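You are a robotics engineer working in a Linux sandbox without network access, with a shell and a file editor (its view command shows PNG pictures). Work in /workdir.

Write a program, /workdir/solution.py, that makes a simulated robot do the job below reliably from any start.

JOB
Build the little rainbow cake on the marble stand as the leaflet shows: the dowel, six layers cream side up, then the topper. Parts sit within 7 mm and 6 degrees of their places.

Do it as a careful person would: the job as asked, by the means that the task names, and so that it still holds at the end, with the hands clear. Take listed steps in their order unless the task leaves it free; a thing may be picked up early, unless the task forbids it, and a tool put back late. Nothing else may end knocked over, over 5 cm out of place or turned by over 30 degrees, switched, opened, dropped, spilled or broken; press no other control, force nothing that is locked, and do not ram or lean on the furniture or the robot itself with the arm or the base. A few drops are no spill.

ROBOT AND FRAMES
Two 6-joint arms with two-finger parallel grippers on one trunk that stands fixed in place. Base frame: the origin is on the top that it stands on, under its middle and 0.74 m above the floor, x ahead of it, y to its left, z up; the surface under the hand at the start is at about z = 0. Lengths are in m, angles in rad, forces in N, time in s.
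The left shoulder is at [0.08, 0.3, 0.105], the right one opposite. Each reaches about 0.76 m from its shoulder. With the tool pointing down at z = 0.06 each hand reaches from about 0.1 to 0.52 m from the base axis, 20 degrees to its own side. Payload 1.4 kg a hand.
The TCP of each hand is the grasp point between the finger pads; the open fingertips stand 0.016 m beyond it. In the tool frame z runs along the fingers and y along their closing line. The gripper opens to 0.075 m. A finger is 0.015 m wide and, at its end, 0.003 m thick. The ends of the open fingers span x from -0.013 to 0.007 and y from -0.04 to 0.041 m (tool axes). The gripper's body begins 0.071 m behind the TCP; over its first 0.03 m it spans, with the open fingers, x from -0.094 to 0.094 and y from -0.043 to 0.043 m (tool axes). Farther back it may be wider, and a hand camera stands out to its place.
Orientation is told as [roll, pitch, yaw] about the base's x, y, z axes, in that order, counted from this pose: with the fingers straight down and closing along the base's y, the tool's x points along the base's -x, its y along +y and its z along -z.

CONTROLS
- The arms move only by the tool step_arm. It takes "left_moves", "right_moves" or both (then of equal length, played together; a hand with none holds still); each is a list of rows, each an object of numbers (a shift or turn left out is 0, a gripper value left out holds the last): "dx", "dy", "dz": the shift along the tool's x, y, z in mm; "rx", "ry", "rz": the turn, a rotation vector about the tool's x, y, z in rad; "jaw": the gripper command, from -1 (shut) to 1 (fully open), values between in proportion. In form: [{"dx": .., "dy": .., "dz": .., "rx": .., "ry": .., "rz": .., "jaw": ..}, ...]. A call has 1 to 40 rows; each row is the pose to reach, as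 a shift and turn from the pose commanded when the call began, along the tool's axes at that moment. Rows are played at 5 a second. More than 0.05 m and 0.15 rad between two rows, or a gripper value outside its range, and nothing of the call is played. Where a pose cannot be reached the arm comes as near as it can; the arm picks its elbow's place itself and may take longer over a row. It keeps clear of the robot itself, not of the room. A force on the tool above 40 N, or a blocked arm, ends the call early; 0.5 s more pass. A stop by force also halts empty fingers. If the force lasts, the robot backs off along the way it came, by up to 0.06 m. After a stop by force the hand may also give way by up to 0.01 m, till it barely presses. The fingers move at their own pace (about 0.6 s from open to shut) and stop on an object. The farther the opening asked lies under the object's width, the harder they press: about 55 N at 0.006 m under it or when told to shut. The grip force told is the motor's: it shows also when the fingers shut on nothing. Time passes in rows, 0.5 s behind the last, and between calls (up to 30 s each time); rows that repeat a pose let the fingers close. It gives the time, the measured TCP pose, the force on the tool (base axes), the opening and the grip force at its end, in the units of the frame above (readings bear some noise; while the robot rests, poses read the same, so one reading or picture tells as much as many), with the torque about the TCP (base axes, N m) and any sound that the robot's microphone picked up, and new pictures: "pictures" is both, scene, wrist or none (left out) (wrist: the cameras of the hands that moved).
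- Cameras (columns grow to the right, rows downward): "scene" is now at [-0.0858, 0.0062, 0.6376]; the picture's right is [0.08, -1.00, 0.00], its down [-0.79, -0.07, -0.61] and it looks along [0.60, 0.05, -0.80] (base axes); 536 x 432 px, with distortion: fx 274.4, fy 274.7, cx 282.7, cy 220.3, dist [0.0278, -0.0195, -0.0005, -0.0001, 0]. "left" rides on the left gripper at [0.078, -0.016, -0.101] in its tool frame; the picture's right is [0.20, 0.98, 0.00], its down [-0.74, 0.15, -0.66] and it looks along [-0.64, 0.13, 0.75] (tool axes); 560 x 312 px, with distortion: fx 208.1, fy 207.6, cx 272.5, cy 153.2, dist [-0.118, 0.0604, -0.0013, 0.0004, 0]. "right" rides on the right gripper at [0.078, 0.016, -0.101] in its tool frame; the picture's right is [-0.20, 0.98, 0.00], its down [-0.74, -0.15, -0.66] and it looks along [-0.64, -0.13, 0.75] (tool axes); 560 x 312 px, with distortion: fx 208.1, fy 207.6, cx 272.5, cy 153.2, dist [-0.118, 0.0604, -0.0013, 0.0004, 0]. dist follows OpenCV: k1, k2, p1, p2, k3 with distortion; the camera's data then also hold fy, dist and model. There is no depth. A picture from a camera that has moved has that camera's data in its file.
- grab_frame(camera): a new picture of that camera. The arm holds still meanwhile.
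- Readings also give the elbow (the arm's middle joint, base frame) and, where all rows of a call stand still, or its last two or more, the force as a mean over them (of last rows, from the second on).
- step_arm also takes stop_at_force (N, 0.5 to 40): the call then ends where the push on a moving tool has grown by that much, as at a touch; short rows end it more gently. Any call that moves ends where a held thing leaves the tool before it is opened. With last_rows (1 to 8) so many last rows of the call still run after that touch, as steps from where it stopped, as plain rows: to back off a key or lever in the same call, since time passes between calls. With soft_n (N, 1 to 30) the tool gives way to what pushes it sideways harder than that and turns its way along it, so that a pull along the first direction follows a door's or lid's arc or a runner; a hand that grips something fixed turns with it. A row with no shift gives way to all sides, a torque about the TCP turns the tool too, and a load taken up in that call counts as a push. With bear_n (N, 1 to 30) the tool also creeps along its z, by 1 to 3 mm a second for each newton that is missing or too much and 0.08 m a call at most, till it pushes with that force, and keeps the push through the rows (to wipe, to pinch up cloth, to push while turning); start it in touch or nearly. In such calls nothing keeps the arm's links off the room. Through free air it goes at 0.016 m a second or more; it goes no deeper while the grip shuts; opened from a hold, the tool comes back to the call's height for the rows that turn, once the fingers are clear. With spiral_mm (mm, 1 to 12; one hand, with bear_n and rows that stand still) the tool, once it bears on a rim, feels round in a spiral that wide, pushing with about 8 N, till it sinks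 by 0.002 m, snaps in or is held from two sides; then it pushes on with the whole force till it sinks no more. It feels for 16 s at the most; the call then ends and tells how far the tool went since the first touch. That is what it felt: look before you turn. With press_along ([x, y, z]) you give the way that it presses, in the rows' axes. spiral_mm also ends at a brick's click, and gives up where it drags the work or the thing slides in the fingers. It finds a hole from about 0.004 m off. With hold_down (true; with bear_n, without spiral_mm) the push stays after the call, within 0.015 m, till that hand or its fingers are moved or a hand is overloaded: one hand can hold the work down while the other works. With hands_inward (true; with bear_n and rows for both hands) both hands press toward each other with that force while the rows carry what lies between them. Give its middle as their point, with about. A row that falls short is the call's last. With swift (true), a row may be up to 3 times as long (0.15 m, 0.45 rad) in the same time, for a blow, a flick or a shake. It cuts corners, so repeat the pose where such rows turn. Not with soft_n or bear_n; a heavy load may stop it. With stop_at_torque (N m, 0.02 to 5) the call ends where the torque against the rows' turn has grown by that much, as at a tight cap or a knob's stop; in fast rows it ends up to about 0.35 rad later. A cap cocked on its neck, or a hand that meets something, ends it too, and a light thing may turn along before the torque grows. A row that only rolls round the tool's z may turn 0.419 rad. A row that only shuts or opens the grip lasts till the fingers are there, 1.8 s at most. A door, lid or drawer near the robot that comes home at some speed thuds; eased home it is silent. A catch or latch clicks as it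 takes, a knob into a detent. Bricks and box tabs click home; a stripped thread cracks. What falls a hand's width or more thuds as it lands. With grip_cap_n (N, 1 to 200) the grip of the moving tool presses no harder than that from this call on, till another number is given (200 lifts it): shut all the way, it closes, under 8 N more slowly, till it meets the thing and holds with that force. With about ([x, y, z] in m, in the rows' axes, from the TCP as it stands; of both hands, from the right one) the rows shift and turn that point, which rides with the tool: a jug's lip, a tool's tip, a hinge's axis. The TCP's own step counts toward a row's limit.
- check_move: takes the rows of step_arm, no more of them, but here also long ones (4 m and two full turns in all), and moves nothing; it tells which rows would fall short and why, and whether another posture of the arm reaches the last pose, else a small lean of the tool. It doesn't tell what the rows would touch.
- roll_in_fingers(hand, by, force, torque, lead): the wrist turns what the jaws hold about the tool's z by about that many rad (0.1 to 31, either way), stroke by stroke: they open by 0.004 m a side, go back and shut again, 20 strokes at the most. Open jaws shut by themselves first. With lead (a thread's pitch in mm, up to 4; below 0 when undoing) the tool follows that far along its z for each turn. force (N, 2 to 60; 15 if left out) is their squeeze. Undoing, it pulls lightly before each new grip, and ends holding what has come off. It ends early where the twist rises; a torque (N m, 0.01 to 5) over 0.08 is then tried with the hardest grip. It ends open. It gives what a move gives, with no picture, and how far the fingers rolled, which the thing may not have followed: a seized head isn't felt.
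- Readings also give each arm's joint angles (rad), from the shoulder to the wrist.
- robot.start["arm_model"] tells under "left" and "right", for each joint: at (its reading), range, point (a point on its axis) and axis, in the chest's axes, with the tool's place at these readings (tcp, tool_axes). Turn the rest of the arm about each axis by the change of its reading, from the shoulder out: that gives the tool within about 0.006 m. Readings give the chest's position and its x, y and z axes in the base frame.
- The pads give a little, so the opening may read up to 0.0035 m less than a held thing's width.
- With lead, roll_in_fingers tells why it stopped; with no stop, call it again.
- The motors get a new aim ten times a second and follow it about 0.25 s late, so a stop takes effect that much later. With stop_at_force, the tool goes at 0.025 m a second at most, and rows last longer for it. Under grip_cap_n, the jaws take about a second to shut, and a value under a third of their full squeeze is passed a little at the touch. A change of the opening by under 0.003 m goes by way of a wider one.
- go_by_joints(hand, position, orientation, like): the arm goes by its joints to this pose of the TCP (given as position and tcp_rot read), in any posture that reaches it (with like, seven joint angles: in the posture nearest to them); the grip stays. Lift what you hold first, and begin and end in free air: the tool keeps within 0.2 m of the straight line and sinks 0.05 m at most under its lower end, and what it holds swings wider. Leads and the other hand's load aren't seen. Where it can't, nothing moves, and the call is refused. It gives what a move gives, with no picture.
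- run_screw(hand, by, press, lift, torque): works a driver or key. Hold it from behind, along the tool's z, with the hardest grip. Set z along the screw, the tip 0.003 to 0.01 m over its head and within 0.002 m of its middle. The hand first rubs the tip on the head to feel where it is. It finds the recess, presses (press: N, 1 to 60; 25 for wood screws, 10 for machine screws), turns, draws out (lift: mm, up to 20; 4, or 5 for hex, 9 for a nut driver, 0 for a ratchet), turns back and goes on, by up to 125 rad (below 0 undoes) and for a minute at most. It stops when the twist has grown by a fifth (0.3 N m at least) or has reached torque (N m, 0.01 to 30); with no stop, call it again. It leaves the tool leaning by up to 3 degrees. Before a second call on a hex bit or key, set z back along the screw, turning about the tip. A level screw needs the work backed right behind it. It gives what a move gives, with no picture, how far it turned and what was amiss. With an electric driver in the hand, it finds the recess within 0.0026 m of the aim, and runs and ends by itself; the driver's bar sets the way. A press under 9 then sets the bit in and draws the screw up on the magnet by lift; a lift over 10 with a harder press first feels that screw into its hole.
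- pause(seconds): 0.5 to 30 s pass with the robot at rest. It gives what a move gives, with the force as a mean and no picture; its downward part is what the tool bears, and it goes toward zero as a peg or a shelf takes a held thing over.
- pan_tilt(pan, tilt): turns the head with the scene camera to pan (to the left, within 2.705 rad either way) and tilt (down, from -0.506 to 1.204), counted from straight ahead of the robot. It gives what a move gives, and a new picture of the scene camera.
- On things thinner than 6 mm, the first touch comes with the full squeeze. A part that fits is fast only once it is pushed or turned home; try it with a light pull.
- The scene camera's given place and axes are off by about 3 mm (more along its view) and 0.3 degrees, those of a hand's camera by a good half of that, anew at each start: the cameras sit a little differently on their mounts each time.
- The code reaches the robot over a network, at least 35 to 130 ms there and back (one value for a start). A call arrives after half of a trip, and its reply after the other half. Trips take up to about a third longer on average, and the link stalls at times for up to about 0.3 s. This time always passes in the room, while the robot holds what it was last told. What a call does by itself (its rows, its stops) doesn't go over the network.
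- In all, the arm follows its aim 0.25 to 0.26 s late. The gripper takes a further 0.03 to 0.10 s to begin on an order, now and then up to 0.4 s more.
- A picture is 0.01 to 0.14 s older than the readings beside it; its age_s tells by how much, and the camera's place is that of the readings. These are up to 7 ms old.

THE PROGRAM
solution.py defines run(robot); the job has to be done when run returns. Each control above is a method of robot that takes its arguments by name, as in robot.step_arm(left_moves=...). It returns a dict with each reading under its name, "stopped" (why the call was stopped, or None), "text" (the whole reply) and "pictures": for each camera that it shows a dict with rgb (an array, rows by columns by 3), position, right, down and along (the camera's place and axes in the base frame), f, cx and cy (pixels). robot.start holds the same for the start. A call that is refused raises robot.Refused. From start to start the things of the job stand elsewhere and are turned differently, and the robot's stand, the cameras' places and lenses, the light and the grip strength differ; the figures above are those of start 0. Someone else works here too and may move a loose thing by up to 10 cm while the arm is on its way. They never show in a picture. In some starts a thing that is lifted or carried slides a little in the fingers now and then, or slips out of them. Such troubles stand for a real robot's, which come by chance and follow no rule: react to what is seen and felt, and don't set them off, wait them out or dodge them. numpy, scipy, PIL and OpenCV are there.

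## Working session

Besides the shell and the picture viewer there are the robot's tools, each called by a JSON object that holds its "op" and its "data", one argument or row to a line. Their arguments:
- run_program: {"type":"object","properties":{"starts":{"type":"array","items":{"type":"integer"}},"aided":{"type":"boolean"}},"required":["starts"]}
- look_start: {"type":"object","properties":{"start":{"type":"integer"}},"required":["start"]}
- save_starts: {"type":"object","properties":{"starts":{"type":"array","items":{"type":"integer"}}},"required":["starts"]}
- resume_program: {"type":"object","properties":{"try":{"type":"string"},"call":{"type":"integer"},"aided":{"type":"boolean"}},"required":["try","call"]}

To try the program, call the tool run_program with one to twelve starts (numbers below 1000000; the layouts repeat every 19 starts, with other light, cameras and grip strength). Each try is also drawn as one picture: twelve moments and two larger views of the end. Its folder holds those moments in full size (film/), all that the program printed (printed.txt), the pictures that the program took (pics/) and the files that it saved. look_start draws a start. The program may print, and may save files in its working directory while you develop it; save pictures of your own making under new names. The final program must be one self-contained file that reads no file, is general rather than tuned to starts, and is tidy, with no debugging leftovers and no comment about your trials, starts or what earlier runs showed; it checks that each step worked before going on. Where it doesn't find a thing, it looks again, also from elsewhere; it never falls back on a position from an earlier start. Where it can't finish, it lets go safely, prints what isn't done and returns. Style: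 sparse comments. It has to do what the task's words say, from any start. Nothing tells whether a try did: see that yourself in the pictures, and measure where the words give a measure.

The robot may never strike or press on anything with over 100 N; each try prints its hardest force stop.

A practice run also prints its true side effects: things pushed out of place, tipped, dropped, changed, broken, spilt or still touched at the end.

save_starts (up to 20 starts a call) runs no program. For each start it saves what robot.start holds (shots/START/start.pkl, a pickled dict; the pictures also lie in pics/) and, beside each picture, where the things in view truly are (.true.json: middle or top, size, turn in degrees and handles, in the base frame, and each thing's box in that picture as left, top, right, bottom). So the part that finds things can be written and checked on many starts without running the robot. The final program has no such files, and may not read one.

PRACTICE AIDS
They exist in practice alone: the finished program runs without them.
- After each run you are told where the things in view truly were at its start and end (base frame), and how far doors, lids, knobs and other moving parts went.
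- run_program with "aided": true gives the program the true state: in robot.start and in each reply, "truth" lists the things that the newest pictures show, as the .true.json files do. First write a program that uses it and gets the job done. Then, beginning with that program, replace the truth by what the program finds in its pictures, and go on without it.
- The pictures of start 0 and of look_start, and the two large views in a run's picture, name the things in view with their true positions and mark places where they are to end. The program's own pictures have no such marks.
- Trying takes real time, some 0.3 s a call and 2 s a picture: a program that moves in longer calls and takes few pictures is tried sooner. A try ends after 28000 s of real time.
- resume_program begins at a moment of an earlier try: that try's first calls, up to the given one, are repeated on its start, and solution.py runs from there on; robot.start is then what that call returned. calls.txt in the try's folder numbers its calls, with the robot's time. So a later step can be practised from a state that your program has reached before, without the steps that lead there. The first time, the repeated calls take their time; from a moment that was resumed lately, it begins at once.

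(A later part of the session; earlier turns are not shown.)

```bash
cd /workdir && ls && wc -l src/*.py && cat build.sh && cat src/arm.py
```

```text
__pycache__
build.sh
det0.pkl
det1.pkl
dev.py
e1.py
e2.py
e3.py
e4.py
e5.py
e6.py
ed.py
fin.py
kin0.py
lg.sh
mont.py
o0.txt
o1.txt
old_states
pics
pv.py
rp.py
rp21.txt
rp23.txt
runs
scenes.pkl
shots
solution.py
src
src_bak1
src_bak2
src_old1
src_old2
start0
stash.sh
t1.py
t10.py
t11.py
t12.py
t13.py
t14.py
t15.py
t16.py
t17.py
t18.py
t19.py
t2.py
t20.py
t21.py
t22.py
t23.py
t24.py
t25.py
t26.py
t27.py
t28.py
t29.py
t3.py
t30.py
t31.py
t32.py
t33.py
t34.py
t35.py
t36.py
t4.py
t40.py
t41.py
t42.py
t43.py
t44.py
t45.py
t46.py
t47.py
t5.py
t6.py
t7.py
t8.py
t9.py
top_fit.pkl
top_scene.pkl
tt.py
v
ws.py
   293 src/arm.py
    80 src/cam.py
    31 src/exp_base.py
    37 src/exp_drop.py
    20 src/exp_self.py
    13 src/exp_top.py
   332 src/find.py
   464 src/job.py
   156 src/kin.py
   141 src/parts.py
   140 src/plan.py
    62 src/rec.py
   253 src/render.py
   111 src/room.py
    87 src/topper.py
  2220 total
#!/bin/bash
cd /workdir/src; cat kin.py cam.py render.py find.py $(ls topper.py 2>/dev/null) arm.py room.py parts.py plan.py job.py rec.py $@ > ../solution.py; cd ..; python3 -m py_compile solution.py


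# One finger's outline in the tool's axes, y counted from its pad.
TIP_BACK, TIP_PAD, TIP_OUT = (-0.0065, 0, 0.016), (0.0063, 0, 0.016), (0.0063, 0.0027, 0.016)
WAIST, SHOULDER, BACK = (0.0068, 0.0071, -0.0114), (0.0069, 0.0232, -0.05), (-0.0463, 0, -0.04)
ROOT_PAD, ROOT_OUT, ROOT_BACK = (0.007, 0, -0.071), (0.007, 0.025, -0.071), (-0.068, 0, -0.071)
WIDE, NARROW, PALM = 0.075, 0.004, -0.066
# The command's lead at which each joint breaks free; the signs keep the tool's own swing small.
STICTION = np.array([0.012, 0.024, -0.027, 0.026, 0.022, 0.016])
WEIGHTS = np.array([0, 0, 11, 7, 2.5, 4, 8])
LEVERS = (np.triu(np.tile(WEIGHTS, (7, 1))) - np.diag(np.cumsum(WEIGHTS[::-1])[::-1]))[:6]
ERROR_MEAN = np.r_[np.zeros(18), [-0.004, -0.001, -0.001, -0.004, -0.004, -0.005], np.zeros(6)]
ERROR_SPREAD = np.repeat([0.05, 0.05, 0.02, 0.02, 0.008, 0.008, 0.002, 0.002, 0.001, 0.004], 3)


def on_finger(points, opening, side):
    return (np.array(points) + [0, opening / 2, 0]) * [1, side, 1]


def hand_points():
    """Points on the shut hand's surface in the tool's axes, and how each moves as it opens."""
    edges = [(TIP_BACK, ROOT_BACK), (TIP_PAD, ROOT_PAD), (TIP_OUT, WAIST), (WAIST, SHOULDER), (SHOULDER, ROOT_OUT),
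             ((-0.0065, 0.0027, 0.016), (-0.075, 0.022, -0.071)), (ROOT_OUT, (-0.075, 0.022, -0.071))]
    finger = np.vstack([np.linspace(a, b, 1 + int(norm(np.subtract(a, b)) / 0.016), False) for a, b in edges])
    body = grid(np.linspace(-0.094, 0.007, 5), np.linspace(-0.045, 0.045, 4), (-0.07, -0.1)).T
    wrist = np.vstack([ring(0.04, z, 8) - [0.044, 0, 0] for z in (-0.13, -0.165, -0.2)])
    camera = np.vstack([grid((0.07, 0.097), (-0.03, 0, 0.03), (-0.09, -0.125)).T, grid((0.03, 0.05), [0], [-0.105]).T])
    points = np.vstack([finger, finger * [1, -1, 1], body, wrist, camera])
    return points, along(LEFT, np.repeat([0.5, -0.5, 0], [len(finger), len(finger), len(points) - 2 * len(finger)]))


HAND, HAND_OPENS = hand_points()


class Arm:
    """One arm. Joint angles are as read; tool() and solve() add the errors that the pictures have shown."""

    def __init__(self, side, start):
        chest = pose(np.array(start["chest axes"]).T, start["chest position"])
        self.side, self.chain = side, Chain(start["arm_model"][side], chest)
        self.errors, self.aim, self.load, self.whim = ERROR_MEAN.copy(), None, np.zeros((0, 3)), 0.0
        self.read(start)
        self.lens = View(start["pictures"][side])
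        self.told_mount = self.mount = inv(self.chain.fk(self.q)) @ self.lens.told
        self.droop = np.array([0.002, 0.002, 0.006, 0, 0, 0.001])

    def read(self, reply):
        axes = Rotation.from_euler("xyz", reply[self.side + "_tcp_rot"]).as_matrix() @ TOOL_DOWN
        self.q = self.chain.ik(pose(axes, reply[self.side + "_position"]))
        self.opening = reply[self.side + "_opening"]
        self.lag = np.zeros(6) if self.aim is None else np.clip((self.aim - self.q) / np.abs(0.6 * STICTION), -1, 1)

    def terms(self, q, lag=0.0):
        """How zero offset, gain, sag and backlash add to the joint angles."""
        T, points, axes = self.chain.frames(q)
        masses = np.concatenate([points, apply(T, [-0.035, 0, -0.09])[..., None, :]], -2)
        torque = (np.cross(UP, LEVERS @ masses) * axes).sum(-1)
        return np.stack(np.broadcast_arrays(1.0, q - self.chain.at, torque, lag), -2)

    def slack(self, terms):
        return (terms * self.errors[:24].reshape(4, 6)).sum(-2)

    def twist(self):
        return pose(rot(self.errors[27:]), self.errors[24:27])

    def tool(self, q=None):
        q, lag = (self.q, self.lag) if q is None else (q, 0.0)
        return self.chain.fk(q + self.slack(self.terms(q, lag))) @ self.twist()

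    def solve(self, T, margin=0.07):
        """Joint angles for a pose or a stack of them; NaN where they are out of reach."""
        q = true = self.chain.ik(T @ inv(self.twist()))
        for _ in range(3):
            q = true - self.slack(self.terms(q))
        return np.where(self.leeway(q).min(-1, keepdims=True) > margin, q, np.nan)

    def own_room(self, q):
        """How far the camera keeps from the arm's own foot and upper link."""
        T, joints, _ = self.chain.frames(q)
        spine = np.linspace(joints[..., 1, :], joints[..., 2, :], 6)
        spine[-1] = self.chain.foot
        return norm(spine - apply(T, self.mount[:3, 3])).min(0) - 0.078

    def leeway(self, q):
        joints = np.minimum(q - np.maximum(self.chain.low, [-1.6, -1.3, 0.3, -2, 0.25, -3]),
                            np.minimum(self.chain.high, [2.0, 2, 2.8, 2, 2.9, 3]) - q)
        return np.concatenate([joints, self.own_room(q)[..., None] / 0.15], -1)

    def strain(self, q):
        """How awkward a posture is; whim turns the wrist's favourite one."""
        tight = np.maximum(1 - self.leeway(q) / [0.3, 0.3, 0.6, 0.3, 0.3, 0.3, 0.3], 0)
        strain = (tight ** 2).sum(-1) + 0.6 * (q[..., 4] - np.pi / 2 - self.whim) ** 2 + 0.2 * (q[..., 5] - 2 * self.whim) ** 2
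        return np.where(np.isnan(strain), np.inf, strain)

    def body(self, q, opening=None):
        """Points on the hand, the links and the load, in the base frame."""
        T, joints = self.tool(q), self.chain.frames(q)[1]
        spine = np.concatenate([np.linspace(joints[..., i, :], joints[..., i + 1, :], 5, axis=-2) for i in (1, 2)], -2)
        links = (spine[..., None, :] + 0.04 * np.vstack([np.eye(3), -np.eye(3)])).reshape(q.shape[:-1] + (60, 3))
        hand = HAND + np.multiply.outer(self.opening if opening is None else opening, HAND_OPENS)
        return np.concatenate([apply(T, hand), links, apply(T, self.load)], -2)

    def own_mask(self, opening):
        mask = np.zeros((self.lens.h, self.lens.w), np.uint8)
        pieces = [[TIP_BACK, TIP_PAD, TIP_OUT, WAIST, ROOT_PAD, ROOT_BACK], [WAIST, SHOULDER, ROOT_OUT, ROOT_PAD, BACK]]
        pieces = [on_finger(p, opening, side) for p in pieces for side in (1, -1)]
        for piece in pieces + [grid((0.007, -0.07), (-0.05, 0.05), (PALM, -0.1)).T]:
            corners = self.lens.pixels(apply(inv(self.mount), piece)).round().astype(np.int32)
            cv2.fillConvexPoly(mask, cv2.convexHull(corners), 1)
        return cv2.dilate(mask, np.ones((5, 5))) > 0

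    def view(self, picture):
        view = View(picture)
        self.q = self.chain.ik(view.told @ inv(self.told_mount))
        view.arm, view.q, view.lag, view.opening = self, self.q, self.lag, self.opening
        view.T = self.tool() @ self.mount
        view.robot |= self.own_mask(self.opening)
        return view

    def find_mount(self, views):
        """Shift the camera on its mount till the fingers' edges lie where the pictures show them."""
        edges = [(BACK, TIP_BACK, 6), (TIP_PAD, TIP_OUT, 2), (TIP_OUT, WAIST, 3), (WAIST, SHOULDER, 5)]
        points, ahead = [], []
        for side in (1, -1):
            for a, b, n in edges:
                a, b = on_finger([a, b], views[0].opening, side)
                points.extend(np.linspace(a, b, n + 2)[1:-1])
                ahead.extend([unit(b - a) * side * 1e-4] * n)

        def drawn(shift, offset=0):
            return self.lens.pixels(apply(inv(shifted(self.told_mount, shift * 1e-3)), np.add(points, offset)))

        shift = np.zeros(3)
        for reach in (9, 4):
            uv = drawn(shift)
            normal = unit(drawn(shift, ahead) - uv)[:, ::-1] * [1, -1]
            steps = np.arange(-reach, reach, 0.25)
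            u, v = np.moveaxis(uv[:, None] + steps[:, None] * normal[:, None], -1, 0).astype(np.float32)
            profile = np.mean([cv2.remap(view.rgb.max(-1), u, v, cv2.INTER_LINEAR) for view in views], 0)
            seen = uv + steps[ndimage.gaussian_filter1d(profile, 3, order=1).argmax(1), None] * normal
            shift = least_squares(lambda s: np.r_[((drawn(s) - seen) * normal).sum(1) / 0.4, s / 1.5], shift,
                                  loss="soft_l1").x
        self.mount = shifted(self.told_mount, shift * 1e-3)


class Calibration:
    """Fits both arms' errors and the places of landmarks to all that the hand cameras have seen."""

    def __init__(self, arms):
        self.arms, self.sightings = arms, []
        self.mean, self.spread = np.tile(ERROR_MEAN, 2), np.tile(ERROR_SPREAD, 2)
        self.x = self.mean.copy()

    def landmark(self, p, spread):
        self.mean, self.spread, self.x = np.r_[self.mean, p], np.r_[self.spread, spread], np.r_[self.x, p]
        return slice(len(self.x) - 3, len(self.x))

    def add(self, view, marks):
        """marks: (landmark, place as the view shows it, whether its size told its distance)."""
        if marks:
            marks = [(mark, apply(inv(view.T), p), ranged) for mark, p, ranged in marks]
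            self.sightings.append((view.arm, view.q, view.arm.terms(view.q, view.lag), marks))

    def solve(self, tolerances=(20, 8, 4, 4)):
        for tolerance in tolerances:
            H = np.diag(self.spread ** -2)
            g = H @ (self.mean - self.x)
            for arm, q, terms, marks in self.sightings:
                T, joints = arm.chain.jacobian(q + arm.slack(terms))
                camera, first = T @ arm.twist() @ arm.mount, 30 * self.arms.index(arm)
                effects = np.c_[np.tile(joints, 4) * terms.ravel(), np.kron(np.eye(2), T[:3, :3])]
                J, miss, play = np.zeros((3 * len(marks), len(self.x))), [], []
                for rows, (mark, local, ranged) in zip(np.split(J, len(marks)), marks):
                    far, ray = norm(local), unit(camera[:3, :3] @ local)
                    depth = np.outer(ray, ray)
                    W = (np.eye(3) - depth) / (0.002 * far) + ranged * depth / (0.025 * far ** 2 + 0.005 * far)
                    p = apply(camera, local if ranged else unit(local) * norm(self.x[mark] - camera[:3, 3]))
                    W /= np.sqrt(1 + (norm(W @ (self.x[mark] - p)) / tolerance) ** 2)
                    moved = W @ np.c_[np.eye(3), np.cross(p - T[:3, 3], np.eye(3))]
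                    rows[:, first:first + 30], rows[:, mark] = moved @ effects, -W
                    miss.extend(W @ (self.x[mark] - p))
                    play.extend(moved @ joints * 0.0015)
                weighted = J.T @ np.linalg.inv(np.eye(len(J)) + np.dot(play, np.transpose(play)))
                H, g = H + weighted @ J, g + weighted @ miss
            self.x = self.x + np.linalg.solve(H, g)
            self.arms[0].errors, self.arms[1].errors = self.x[:30], self.x[30:60]


class Trouble(Exception):
    """A step did not work."""


class Rig:
    """Plays joint paths through step_arm and keeps track of what was commanded."""

    def __init__(self, robot):
        self.robot = robot
        self.arms = [Arm(side, robot.start) for side in ("left", "right")]

    def other(self, arm):
        return self.arms[1 - self.arms.index(arm)]

    def call(self, control, **arguments):
        try:
            reply = getattr(self.robot, control)(**arguments)
        except self.robot.Refused as refusal:
            raise Trouble(f"refused: {refusal}") from refusal
        for arm in self.arms:
            arm.read(reply)
        return reply

    def anchor(self, arm, q):
        """Command an absolute pose, so that the rows that follow have a known origin."""
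        arm.aim = np.clip(q, arm.chain.low + 0.01, arm.chain.high - 0.01)
        T = arm.chain.fk(arm.aim)
        angles = Rotation.from_matrix(T[:3, :3] @ TOOL_DOWN).as_euler("xyz")
        self.call("go_by_joints", hand=arm.side, position=T[:3, 3].tolist(), orientation=angles.tolist(),
                  like=np.insert(arm.aim, 2, 0).tolist())

    def play(self, paths, opening=None):
        """Follow a path for each arm; the fingers go to the opening over the last rows."""
        if any(np.isnan(path).any() for path in paths.values()):
            raise Trouble("a move is out of reach")
        count = max(len(path) for path in paths.values())
        for first in range(0, count, 40):
            moves, before, numbers = {}, [arm.aim for arm in paths], range(first, min(first + 40, count))
            for arm, path in paths.items():
                path = np.take(path, numbers, 0, mode="clip")
                steps, arm.aim = inv(arm.chain.fk(arm.aim)) @ arm.chain.fk(path), path[-1]
                rows = np.c_[steps[:, :3, 3] * 1000, rotvec(steps[:, :3, :3])].tolist()
                for number, row in zip(numbers, rows):
                    row += [] if opening is None or number < count - 4 else [float(2 * opening / WIDE - 1)]
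                moves[arm.side + "_moves"] = [dict(zip(("dx", "dy", "dz", "rx", "ry", "rz", "jaw"), row)) for row in rows]
            try:
                reply = self.call("step_arm", **moves)
            except Trouble:
                for arm, aim in zip(paths, before):
                    arm.aim = aim
                raise
            if reply["stopped"] or "out of reach" in reply["text"]:
                for arm in paths:
                    self.anchor(arm, arm.q)
                raise Trouble(reply["stopped"] or "a move fell short")

    def move(self, arm, *paths, opening=None):
        self.play({arm: np.vstack(paths)}, opening)

    def settle(self, arm, *paths):
        """Follow the paths, then let a dying swing leave the joints at their end despite friction."""
        rows = np.vstack(paths)
        aim = rows[-1] - arm.droop
        self.move(arm, rows[:-1], shaken([aim] * 18, 1.25, 0.45), aim)
        arm.droop += 0.4 * np.clip(np.nan_to_num(arm.solve(arm.tool(), -1) - rows[-1]), -0.006, 0.006)

    def glide(self, arm, goal, step=0.008):
        """Go straight toward the goal, as far as the arm reaches."""
        rows = line(arm, arm.tool(), goal, step)
        rows = rows[np.logical_and.accumulate(reached(rows))]
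        if len(rows):
            self.move(arm, shaken(rows))

    def grip(self, arm, opening):
        self.move(arm, [arm.aim] * 2, opening=opening)

    def look(self, arm):
        return arm.view(self.robot.grab_frame(camera=arm.side)["pictures"][arm.side])

    def overlook(self, pan):
        return View(self.call("pan_tilt", pan=pan, tilt=0.95)["pictures"]["scene"])


def spaced(arm, corners, step=0.035, angle=0.11):
    """Joint rows through these corners, no farther apart than a row may be."""
    rows = []
    for a, b in zip(corners, corners[1:]):
        poses = arm.chain.fk(np.linspace(a, b, 9))
        moves = inv(poses[:-1]) @ poses[1:]
        most = max(norm(moves[:, :3, 3]).max() / step, norm(rotvec(moves[:, :3, :3])).max() / angle)
        rows.extend(np.linspace(a, b, int(np.ceil(8 * most - 0.02)) + 1)[1:])
    return np.array(rows[:-1] + [corners[-1]])


def line(arm, start, goal, step=0.008):
    """Joint rows that carry the tool straight from one pose to another."""
    shift, twist = goal[:3, 3] - start[:3, 3], rotvec(goal[:3, :3] @ start[:3, :3].T)
    parts = np.linspace(0, 1, 2 + int(max(norm(shift) / step, norm(twist) / 0.03)))[1:]
    return arm.solve(pose(turn(twist, parts) @ start[:3, :3], start[:3, 3] + along(shift, parts)), 0.03)


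def shaken(rows, first=1.0, last=1.0):
    """The same rows with a swing laid over them that keeps the joints from sticking."""
    sides = (-1) ** (np.arange(len(rows)) // 2)
    return np.vstack([rows + along(STICTION, np.linspace(first, last, len(rows)) * sides), rows[-1]])
```

```bash
cd /workdir && cat src/job.py
```

```text
PARKED = (-0.45, 0.25, 0.19, 0.5, 0.0)
LOOKOUTS = [(0.1, 0.2, 0.16, 0.3, 0.9), (0.6, 0.2, 0.15, 0.22, -0.6), (0.75, 0.24, 0.17, 0.55, 0.1)]


def posture(arm, inward, reach, z, lean, twist):
    """Joint angles for a pose told from the arm's foot, the same for both arms but mirrored."""
    sense = -np.sign(arm.chain.foot[1])
    p = np.r_[arm.chain.foot[:2], z] + turn(UP, sense * inward)[:, 0] * reach
    return arm.solve(pose(tool_axes(sense * (inward + twist), lean), p), 0.01)


class Baker:
    def __init__(self, robot):
        self.rig = Rig(robot)
        self.arms, self.room = self.rig.arms, Room(self.rig)
        self.calibration = Calibration(self.arms)
        self.parts = [Dowel("dowel", 0), *(Layer(name, k) for k, name in enumerate(ORDER, 1)), Topper("topper", len(ORDER) + 1)]
        self.placed = 0
        self.marks, self.mouths, self.practised = {}, {}, set()
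        self.busy = self.hold = self.width = None

    def go(self, arm, goal, opening=None, insist=True):
        """Travel through free air; with insist, the other arm makes way if it has to."""
        if not reached(goal):
            raise Trouble("a pose is out of reach")
        if np.abs(goal - arm.aim).max() < 0.02 and abs((opening or arm.opening) - arm.opening) < 0.003:
            return
        other, widest = self.rig.other(arm), max(opening or 0, arm.opening)
        rows, lack = self.room.route(arm, arm.aim, goal, widest)
        if insist and (lack > 0.006 or apart(arm.body(goal, widest), other.body(other.q)) < 0.025):
            self.go(other, posture(other, *PARKED), insist=False)
            rows, lack = self.room.route(arm, arm.aim, goal, widest)
        if lack > 0:
            log('way', arm.side, len(rows), 'lack', mm(lack))
        if lack > 0.02:
            raise Trouble("there is no clear way")
        self.rig.move(arm, rows, goal, opening=opening)

    def park(self):
        for arm in sorted(self.arms, key=lambda arm: arm is self.busy):
            self.go(arm, posture(arm, *PARKED), insist=False)

    def mouth(self):
        return self.calibration.x[self.marks["mouth"]].copy()

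    def note_cake(self, stand):
        things, self.room.stand = self.room.things, stand
        things["stand"] = Cylinder(pose(p=stand * [1, 1, 0]), STAND_R, STAND_TOP)
        if self.placed:
            things["dowel"] = Cylinder(pose(p=stand), 0.009, POLE)
            crown = (self.placed == len(self.parts)) * (TOPPER_H - PIN_L - LAYER_H)
            things["cake"] = Cylinder(pose(p=stand), LAYER_R, (self.placed - 1) * LAYER_H + crown)

    def note_part(self, part, T):
        middle = apply(T, part.middle)
        R = swing(T[:3, 2], UP) @ T[:3, :3] if T[2, 2] > np.cos(part.plumb) else T[:3, :3]
        part.T = pose(R, middle - R @ part.middle)
        self.room.things[part.name] = part.solid()

    def note_layers(self, view, layers, gate):
        """Keep the loose layers as solids and as landmarks; one that lies farther off than gate has been moved."""
        sighted = []
        for name, found in layers.items():
            top, mark = apply(found.T, SPONGE_H * UP), self.marks.get(name)
            if name in ORDER[:max(self.placed - (self.hold is None), 0)] or found.match < 0.85 and mark:
                continue
            if mark is None or norm(top - self.calibration.x[mark]) > gate + 0.15 * norm(top - view.T[:3, 3]) ** 2:
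                log('new place of', name, mm(found.p))
                level = 0.003 if -0.008 < self.room.off_board(top) < 0.04 or view.arm else 0.0007
                self.marks[name] = self.calibration.landmark(top, [0.006, 0.006, level])
                self.room.things[name] = Cylinder(found.T, LAYER_R, LAYER_H)
                if name in ORDER:
                    self.note_part(self.parts[1 + ORDER.index(name)], found.T)
            sighted.append((self.marks[name], top, True))
        if view.arm:
            self.calibration.add(view, sighted)

    def covered(self, view, skip=()):
        """Mask of the things that are known."""
        hulls = [solid.hull for name, solid in self.room.things.items() if name not in (*skip, "trunk")]
        mask = np.any([masked(view, hull) for hull in hulls if apply(inv(view.T), hull)[:, 2].min() > 0.02], 0)
        return ndimage.binary_dilation(mask | view.robot, iterations=2)

    def take_stock(self, view):
        """Enter the furniture, the stand and the layers that a picture of the scene camera shows."""
        room, board, leaflet = self.room, find_board(view), find_leaflet(view)
        if board:
            room.board = Box(board.T, BOARD_HALF)
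        if leaflet:
            slant = np.arctan(LEAFLET_SLOPE)
            room.things["leaflet"] = Box(pose(turn(LEFT, slant), leaflet_corners(leaflet[0]).mean(0)),
                                         [0.004, LEAFLET_W / 2, LEAFLET_H / 2 / np.cos(slant)])
            view.robot |= masked(view, leaflet_corners(leaflet[0], 0.02))
        stand = room.board and find_stand(view, room)
        log('stock', board and (mm(board.p), round(board.match, 2)), leaflet, stand and (mm(stand.p), round(stand.match, 2)))
        if stand and (room.stand is None or norm(stand.p - room.stand) > 0.015):
            self.note_cake(stand.p)
            self.marks["mouth"] = self.calibration.landmark(stand.p + (self.placed > 0) * POLE * UP, [0.007, 0.007, 0.0007])
            self.practised.clear()
        if room.board and room.stand is not None:
            self.note_layers(view, find_layers(view, room, ([0.01, 0.01, 0.0005], 0.2)), -0.06)
            cloth = find_cloth(view, self.covered(view, ["cloth"]))
            if cloth:
                room.things["cloth"] = cloth
            return True

    def search(self, part, view):
        found = part.search(view, self.room, self.covered(view, [part.name, "stand", "rest"]))
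        log('search', part.name, found and (mm(found.p), mm(found.axis)), truth(part))
        if found:
            self.note_part(part, found.T)
        return found

    def lookouts(self):
        """Pictures of the table from the head and then, once the arms are calibrated, from the hands."""
        self.park()
        for pan in (0.0, -0.5, 0.5):
            view = self.rig.overlook(pan)
            if self.take_stock(view):
                yield view
        if not self.room.board or self.room.stand is None:
            raise Trouble("the board with the stand is not to be seen")
        for arm, spec in itertools.product(self.arms, LOOKOUTS * bool(self.calibration.sightings)):
            self.go(arm, posture(arm, *spec), NARROW)
            yield self.rig.look(arm)

    def survey(self, *wanted):
        """Look from one place after another till the wanted parts are found."""
        for view in self.lookouts():
            wanted = [part for part in wanted if not self.search(part, view)]
            if not wanted:
                return True

    def calibrate(self):
        views = {arm: [] for arm in self.arms}
        for spec in LOOKOUTS:
            paths = {arm: spaced(arm, [arm.aim, posture(arm, *spec)]) for arm in views}
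            self.rig.play({arm: np.vstack([path, path[-1]]) for arm, path in paths.items()})
            for arm in views:
                views[arm].append(self.rig.look(arm))
        for arm in views:
            arm.find_mount(views[arm])
            for view in views[arm]:
                layers = find_layers(view, self.room)
                self.note_layers(view, {name: layers[name] for name in layers if name in self.marks}, 0.07)
        self.calibration.solve((200, 50, 20, 10, 5, 5))

    def inspect(self, arm, part):
        """Measure the part from close by."""
        view = self.rig.look(arm)
        layers = find_layers(view, self.room)
        found = layers.get(part.name) or part.spot(view, part.T)
        log('spot', found and (mm(found.p), mm(found.axis), round(found.match, 2)), 'was', mm(part.T[:3, 3]), truth(part))
        if not found:
            raise Trouble("it is not where it was")
        self.note_layers(view, layers, 0.016)
        self.calibration.solve()
        self.note_part(part, arm.tool() @ arm.mount @ inv(view.T) @ found.T)

    def tell_ends(self, dowel):
        """Look along a fallen dowel to learn which end has the bore."""
        middle, axis = apply(dowel.T, dowel.middle), dowel.T[:3, 2]
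        for arm in sorted(self.arms, key=lambda arm: -abs(unit(middle - arm.chain.foot) @ axis)):
            other = self.rig.other(arm)
            q = self.room.viewpoint(arm, middle, along(axis, [-0.07, 0.07]), other.body(other.q), across(axis), 0.6)
            if q is None:
                continue
            self.go(arm, q, NARROW)
            view = self.rig.look(arm)
            found = dowel.spot(view, dowel.T)
            facing = found and unit(view.T[:3, 3] - middle) @ found.axis
            if found and abs(facing) > 0.3:
                flip = pose(turn(AHEAD, np.pi), DOWEL_L * UP)
                T = found.T if facing > 0 else found.T @ flip
                log('ends', arm.side, round(facing, 2), round(found.match, 2), round(bore_darkness(view, T), 2))
                return self.note_part(dowel, T if bore_darkness(view, T) > 0.22 else T @ flip)
        raise Trouble("its ends are not to be seen")

    def approach(self, part, planner):
        """Hover where the best grasp begins and measure the part from there; returns that grasp's index."""
        arm = None
        for _ in range(4):
            option = planner.choose(arm)
            if option.arm is None:
                raise Trouble("there is no way to grasp it")
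            tool, opening = part.T @ part.grasps[option.index], gape(part.widths[option.index])
            change = part.backed(tool) - option.arm.tool()
            log('choose', part.name, option.arm.side, round(option.cost, 2), 'lean', round(part.lean[option.index], 2), 'width', mm([opening, part.grips[option.index]]), 'q', option.arm.solve(tool))
            if option.arm is arm and norm(change[:3, 3]) < 0.03 and np.abs(change).max() < 0.3:
                if abs(arm.opening - opening) > 0.004:
                    self.rig.grip(arm, opening)
                return option.index
            arm = self.busy = option.arm
            other = self.rig.other(arm)
            if apart(other.body(other.q), arm.body(planner.stations(arm, tool), WIDE)) < 0.05:
                self.go(other, posture(other, *PARKED), insist=False)
            self.go(arm, arm.solve(part.backed(tool), 0.04), opening)
            self.inspect(arm, part)
        raise Trouble("it does not stay in one place")

    def pick(self, part, planner):
        index = self.approach(part, planner)
        rig, arm, grasp, width = self.rig, self.busy, part.grasps[index], part.grips[index]
        rows = line(arm, arm.tool(), part.backed(part.T @ grasp, 0.7))
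        for tolerance in (0.0033, 0.0037, 0.005):
            rig.settle(arm, shaken(np.vstack([rows, line(arm, arm.tool(rows[-1]), part.T @ grasp)])))
            view = rig.look(arm)
            found = part.spot(view, part.T) if part.number == 0 else part.track(view, part.T, 0.008)
            moved = found and apply(found.T, part.middle) - apply(part.T, part.middle)
            if not found or norm(moved) > 0.014 or norm(found.axis - part.T[:3, 2]) > 0.35:
                log('at grasp', found and (mm(moved), mm(found.axis), round(found.match, 2)), truth(part))
                raise Trouble("it is not between the fingers")
            part.T = shifted(part.T, moved)
            off, rows = (inv(arm.tool()) @ part.T @ grasp)[:3, 3], [arm.q]
            log('at grasp', mm(found.p), mm(found.axis), round(found.match, 2), 'off', mm(off), 'lag', mm(arm.aim - arm.q), truth(part))
            if np.abs(off * [1.1, 0.8, 1]).max() < tolerance:
                break
        else:
            raise Trouble("the fingers do not get round it")
        if part.number == 0 and part.lies():
            self.lower(arm.tool(), 0.008)
        hold = shifted(inv(arm.tool()) @ part.T, -off[1] * LEFT)
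        rig.grip(arm, 0)
        log('opening', mm(arm.opening), truth(part))
        if abs(arm.opening + 0.0013 - width) > 0.002 + 0.07 * width:
            raise Trouble("the fingers missed it")
        self.width = arm.opening
        self.note_hold(part, hold)
        self.room.things.pop(part.name, None)
        self.marks.pop(part.name, None)
        rig.glide(arm, shifted(arm.tool(), part.lift * UP), 0.006)

    def note_hold(self, part, hold):
        self.hold = hold
        self.busy.load = np.zeros((0, 3)) if hold is None else apply(hold, part.shape.hull)

    def lower(self, goal, most):
        """Slide down to the goal, and on by at most that much till the part bears; returns how far it stays above."""
        arm = self.busy
        for beyond in np.minimum(np.arange(0.005, most + 0.006, 0.007), most):
            rows = line(arm, arm.tool(), shifted(goal, -beyond * UP), 0.005)
            self.rig.move(arm, shaken(np.vstack([rows, [rows[-1]] * 4])))
            above = (arm.tool() - goal)[2, 3]
            log('lowered', mm((arm.tool() - goal)[:3, 3]), 'beyond', mm(beyond))
            if above + beyond > 0.0025:
                break
        return above

    def release(self, part):
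        arm = self.busy
        T = arm.tool()
        self.rig.grip(arm, gape(self.width))
        self.note_hold(part, None)
        self.rig.glide(arm, part.backed(T), 0.01)

    def lay_down(self, part, T):
        arm = self.busy
        log('lay down at', mm(T[:3, 3]), mm(T[:3, 2]))
        self.go(arm, arm.solve(shifted(T @ inv(self.hold), part.lift * UP), 0.04))
        self.lower(T @ inv(self.hold), 0.012)
        T = arm.tool() @ self.hold
        self.release(part)
        self.note_part(part, T)

    def sight(self, part, reach):
        """Where both hands' cameras show the held part and the mouth of its place, in the holding arm's frame."""
        arm, seen, mouths, views = self.busy, [], [], []
        T = arm.tool() @ self.hold
        for a in (arm, self.rig.other(arm)):
            view = self.rig.look(a)
            found = part.track(view, shifted(T, self.mouths[a] - self.mouths[arm]), 0.014 if a is arm else reach + 0.004)
            if not found:
                raise Trouble(f"the {a.side} hand does not see it in the fingers")
            T, hull = found.T, apply(found.T, part.shape.hull)
            mouth = find_mouth(view, part.number, self.mouths[a], reach, ndimage.binary_dilation(masked(view, hull), iterations=3))
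            if not mouth:
                raise Trouble(f"the {a.side} hand does not see its place")
            self.mouths[a] = mouth.p
            log('  ', a.side, 'held', mm(found.p), mm(found.axis), round(found.match, 2), 'mouth', mm(mouth.p), mm(mouth.axis), round(mouth.match, 2))
            seen.append(found), mouths.append(mouth), views.append(view)
        if part.number == 0 and seen[1].p[2] - mouths[1].p[2] > 0.018:
            seen[1] = Fit(slide_to_end(views[1], seen[1].T))
        rays, to = ([found.p - view.T[:3, 3] for found, view in zip(fits, views)] for fits in (mouths, seen))
        sides = np.vstack([across(np.array(rays)), np.cross(across(rays[1]), unit(rays[1]))])
        offset = np.linalg.solve(sides, (sides * [*to, to[1]]).sum(1))
        axis, before = unit(np.cross(*np.cross([found.axis for found in seen], rays))), (arm.tool() @ self.hold)[:3, 2]
        change = axis * np.sign(axis[2]) - before
        axis = before + change * max(0.5, 1 - 0.02 / norm(change))
        rise = np.cross(sides[0], unit(rays[0]))
        slid = rise @ (to[0] - offset)
        log('   resid', mm(slid))
        if abs(slid) > 0.015:
            raise Trouble("the hands' cameras disagree on where it is")
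        now = pose(swing(seen[0].axis, axis) @ seen[0].T[:3, :3], seen[0].p - slid / rise[2] * UP)
        self.note_hold(part, inv(arm.tool()) @ now)
        self.mouths[arm], self.views = now[:3, 3] - offset, views
        return now, self.mouths[arm]

    def in_line(self, part):
        """Whether both hands' cameras show the held part upright and in line with its place."""
        T = self.busy.tool() @ self.hold
        for arm in self.arms:
            view = self.rig.look(arm)
            found = part.track(view, shifted(T, self.mouths[arm] - self.mouths[self.busy]), 0.01)
            side = across(self.mouths[arm] - view.T[:3, 3])
            log('   in line', arm.side, found and (mm((found.p - self.mouths[arm]) @ side), mm(found.axis @ side), mm(found.p - self.mouths[arm])[2], round(found.match, 2)))
            if not found or abs((found.p - self.mouths[arm]) @ side) > 0.004 or abs(found.axis @ side) > 0.2:
                return False
        return True

    def engage(self, part):
        """Line the part up over the mouth and sink it a little way in, by the shoulder alone so that it keeps its line."""
        rig, arm = self.rig, self.busy
        for attempt in range(9):
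            now, mouth = self.sight(part, 0.01 if attempt else 0.03)
            offset, upright = now[:3, 3] - mouth, swing(now[:3, 2], UP) @ now[:3, :3]
            _, joints, axes = arm.chain.frames(arm.q)
            sink = np.cross(axes[1], now[:3, 3] - joints[1])
            miss = offset - sink * offset[2] / sink[2]
            log('offset', mm(offset), 'miss', mm(miss[:2]), 'axis', mm(now[:2, 2]), 'mouth', mm(mouth), truth(part), truth(self.parts[0]) if part.number else '')
            if norm(miss) < 0.0012 + 0.0001 * attempt and offset[2] < NEAR + 0.009 and norm(now[:2, 2]) < 0.05 + 0.005 * attempt:
                before, q = arm.tool(), arm.aim.copy()
                q[1] = arm.q[1] + STICTION[1] + (offset[2] + 0.01) / -sink[2]
                rig.move(arm, np.linspace(arm.aim, q, 9)[1:], q)
                depth = mouth[2] - (arm.tool() @ self.hold)[2, 3]
                log('sunk to', mm(depth), 'lag', mm(arm.aim - arm.q))
                if depth > 0.0055 and self.in_line(part):
                    return pose(upright, mouth)
                rig.move(arm, np.linspace(arm.aim, arm.solve(shifted(before, 0.008 * UP), 0), 4)[1:])
            goal = pose(upright, mouth + sink * NEAR / sink[2]) @ inv(self.hold)
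            rig.settle(arm, shaken(line(arm, arm.tool(), goal)))
        raise Trouble("it will not go in")

    def place(self, part, planner, regrasp):
        """Put the held part in its place, or else lay it down for a better grasp."""
        rig, arm, watcher = self.rig, self.busy, self.rig.other(self.busy)
        grasps, widths = inv(self.hold)[None], np.array([self.width])
        direct = planner.seat(arm, grasps, widths)
        layover = planner.layover(arm, grasps, widths, np.zeros(1)) if regrasp or direct.cost > EASY else Option()
        log('seat cost', round(direct.cost, 2), 'layover', round(layover.cost, 2))
        if layover.cost < direct.cost + regrasp * HARD:
            return self.lay_down(part, layover.T)
        if np.isinf(direct.cost):
            raise Trouble("its place is out of reach")
        seat = direct.T
        down, over = part.reach_down(grasps[0]), shifted(seat, HOVER * UP)
        tools = shifted(seat, along(UP, [HOVER, -down / 2, -down]))
        busy = arm.body(arm.solve(np.vstack([tools, part.backed(tools[1:])]), -1), gape(self.width))
        viewpoint = self.room.viewpoint(watcher, planner.mouth, part.watched, busy, planner.mouth - (seat @ arm.mount)[:3, 3], part.slope)
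        if viewpoint is None:
            raise Trouble("the other hand has nowhere to watch from")
        self.go(watcher, viewpoint, NARROW)
        self.go(arm, arm.solve(over, 0.04))
        self.go(watcher, viewpoint, NARROW, insist=False)
        self.mouths = {a: planner.mouth for a in self.arms}
        if (arm, type(part)) in self.practised:
            rig.settle(arm, shaken(line(arm, arm.tool(), shifted(seat, (NEAR + 0.004) * UP))))
        T = self.engage(part)
        for view in self.views:
            self.calibration.add(view, [(self.marks["mouth"], self.mouths[view.arm], view.arm is arm)])
        down = part.reach_down(inv(self.hold))
        above = self.lower(shifted(T, -down * UP) @ inv(self.hold), 0.012 * (down >= part.depth))
        if down - above < min(0.014, down - 0.005):
            raise Trouble("it does not slide home")
        self.release(part)
        if not self.confirm(part):
            raise Trouble("it does not sit in its place")
        self.practised.add((arm, type(part)))
        return True

    def confirm(self, part):
        for arm in (self.rig.other(self.busy), self.busy):
            view = self.rig.look(arm)
            miss = part.seat_miss(view, self.mouths[arm])
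            log('confirm', arm.side, miss is not None and mm(miss), truth(part))
            if miss is not None and norm(np.cross(miss, unit(self.mouths[arm] - view.T[:3, 3]))) < 0.007:
                return True

    def get_clear(self, part):
        """Draw the busy hand back from whatever it is at."""
        arm = self.busy
        if self.hold is not None and arm.opening < 0.5 * self.width:
            self.note_hold(part, None)
        if self.hold is not None:
            lack = (self.mouth()[2] if self.mouths else BOARD + 0.03) + 0.03 - (arm.tool() @ self.hold)[2, 3]
            if lack > 0.01:
                self.rig.glide(arm, shifted(arm.tool(), lack * UP))
        elif arm and self.room.distance(apply(arm.tool(), 0.01 * UP)) < 0.02:
            self.width = max(arm.opening, 0.01)
            self.release(part)

    def recover(self, part):
        """Get clear after a failed step and look round; tells whether the part is in its place after all."""
        self.get_clear(part)
        if self.hold is None and self.mouths and self.confirm(part):
            return True
        self.mouths = {}
        if not self.survey(*[part] * (self.hold is None)):
            raise Trouble("it is nowhere to be seen")
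        if self.hold is None and part.number == 0 and part.lies():
            self.tell_ends(part)

    def add(self, part):
        failed, misses = part.T is None, 0
        for whim in (0, 0, 0.25, -0.25, 0, 0.45, -0.45, 0.1, -0.1, 0.3, -0.3, 0):
            self.arms[0].whim = self.arms[1].whim = whim * failed
            try:
                if failed and self.recover(part):
                    return True
                failed, planner = False, Planner(self.room, part, self.mouth())
                if self.hold is None:
                    misses = 0
                    self.pick(part, planner)
                if self.place(part, planner, misses >= 2):
                    return True
            except Trouble as trouble:
                failed, misses = True, misses + 1
                print(f"{part.name}: {trouble}")
                log('TROUBLE', part.name, trouble, truth(part))
                trouble_hook(self)

    def prepare(self):
        for arm in self.arms:
            self.rig.anchor(arm, posture(arm, *PARKED))
        self.survey(self.parts[0], self.parts[-1])
        self.calibrate()

    def leave(self):
        """Put down what is still held and take the hands away."""
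        if self.placed < len(self.parts) and self.busy:
            part = self.parts[self.placed]
            self.get_clear(part)
            if self.hold is not None:
                self.lay_down(part, Planner(self.room, part, self.mouth()).set_aside(self.busy, self.hold))
        self.park()

    def build(self):
        ready = self.room.stand is not None or persist(self.prepare)
        while ready and self.placed < len(self.parts) and self.add(self.parts[self.placed]):
            self.room.things.pop(self.parts[self.placed].name, None)
            self.placed, self.mouths = self.placed + 1, {}
            self.calibration.solve()
            if self.placed == 1:
                self.marks["mouth"] = self.calibration.landmark(self.mouth() + POLE * UP, [0.003, 0.003, 0.001])
            self.note_cake(self.mouth() - POLE * UP)
            checkpoint(self)
        persist(self.leave)
        left = [part.name for part in self.parts[self.placed:]]
        print("Not put in place: " + ", ".join(left) if left else "The cake is built.")


def persist(step):
    for _ in range(3):
        try:
            step()
            return True
        except Trouble as trouble:
            print(trouble)


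def run(robot):
    Baker(robot).build()
```

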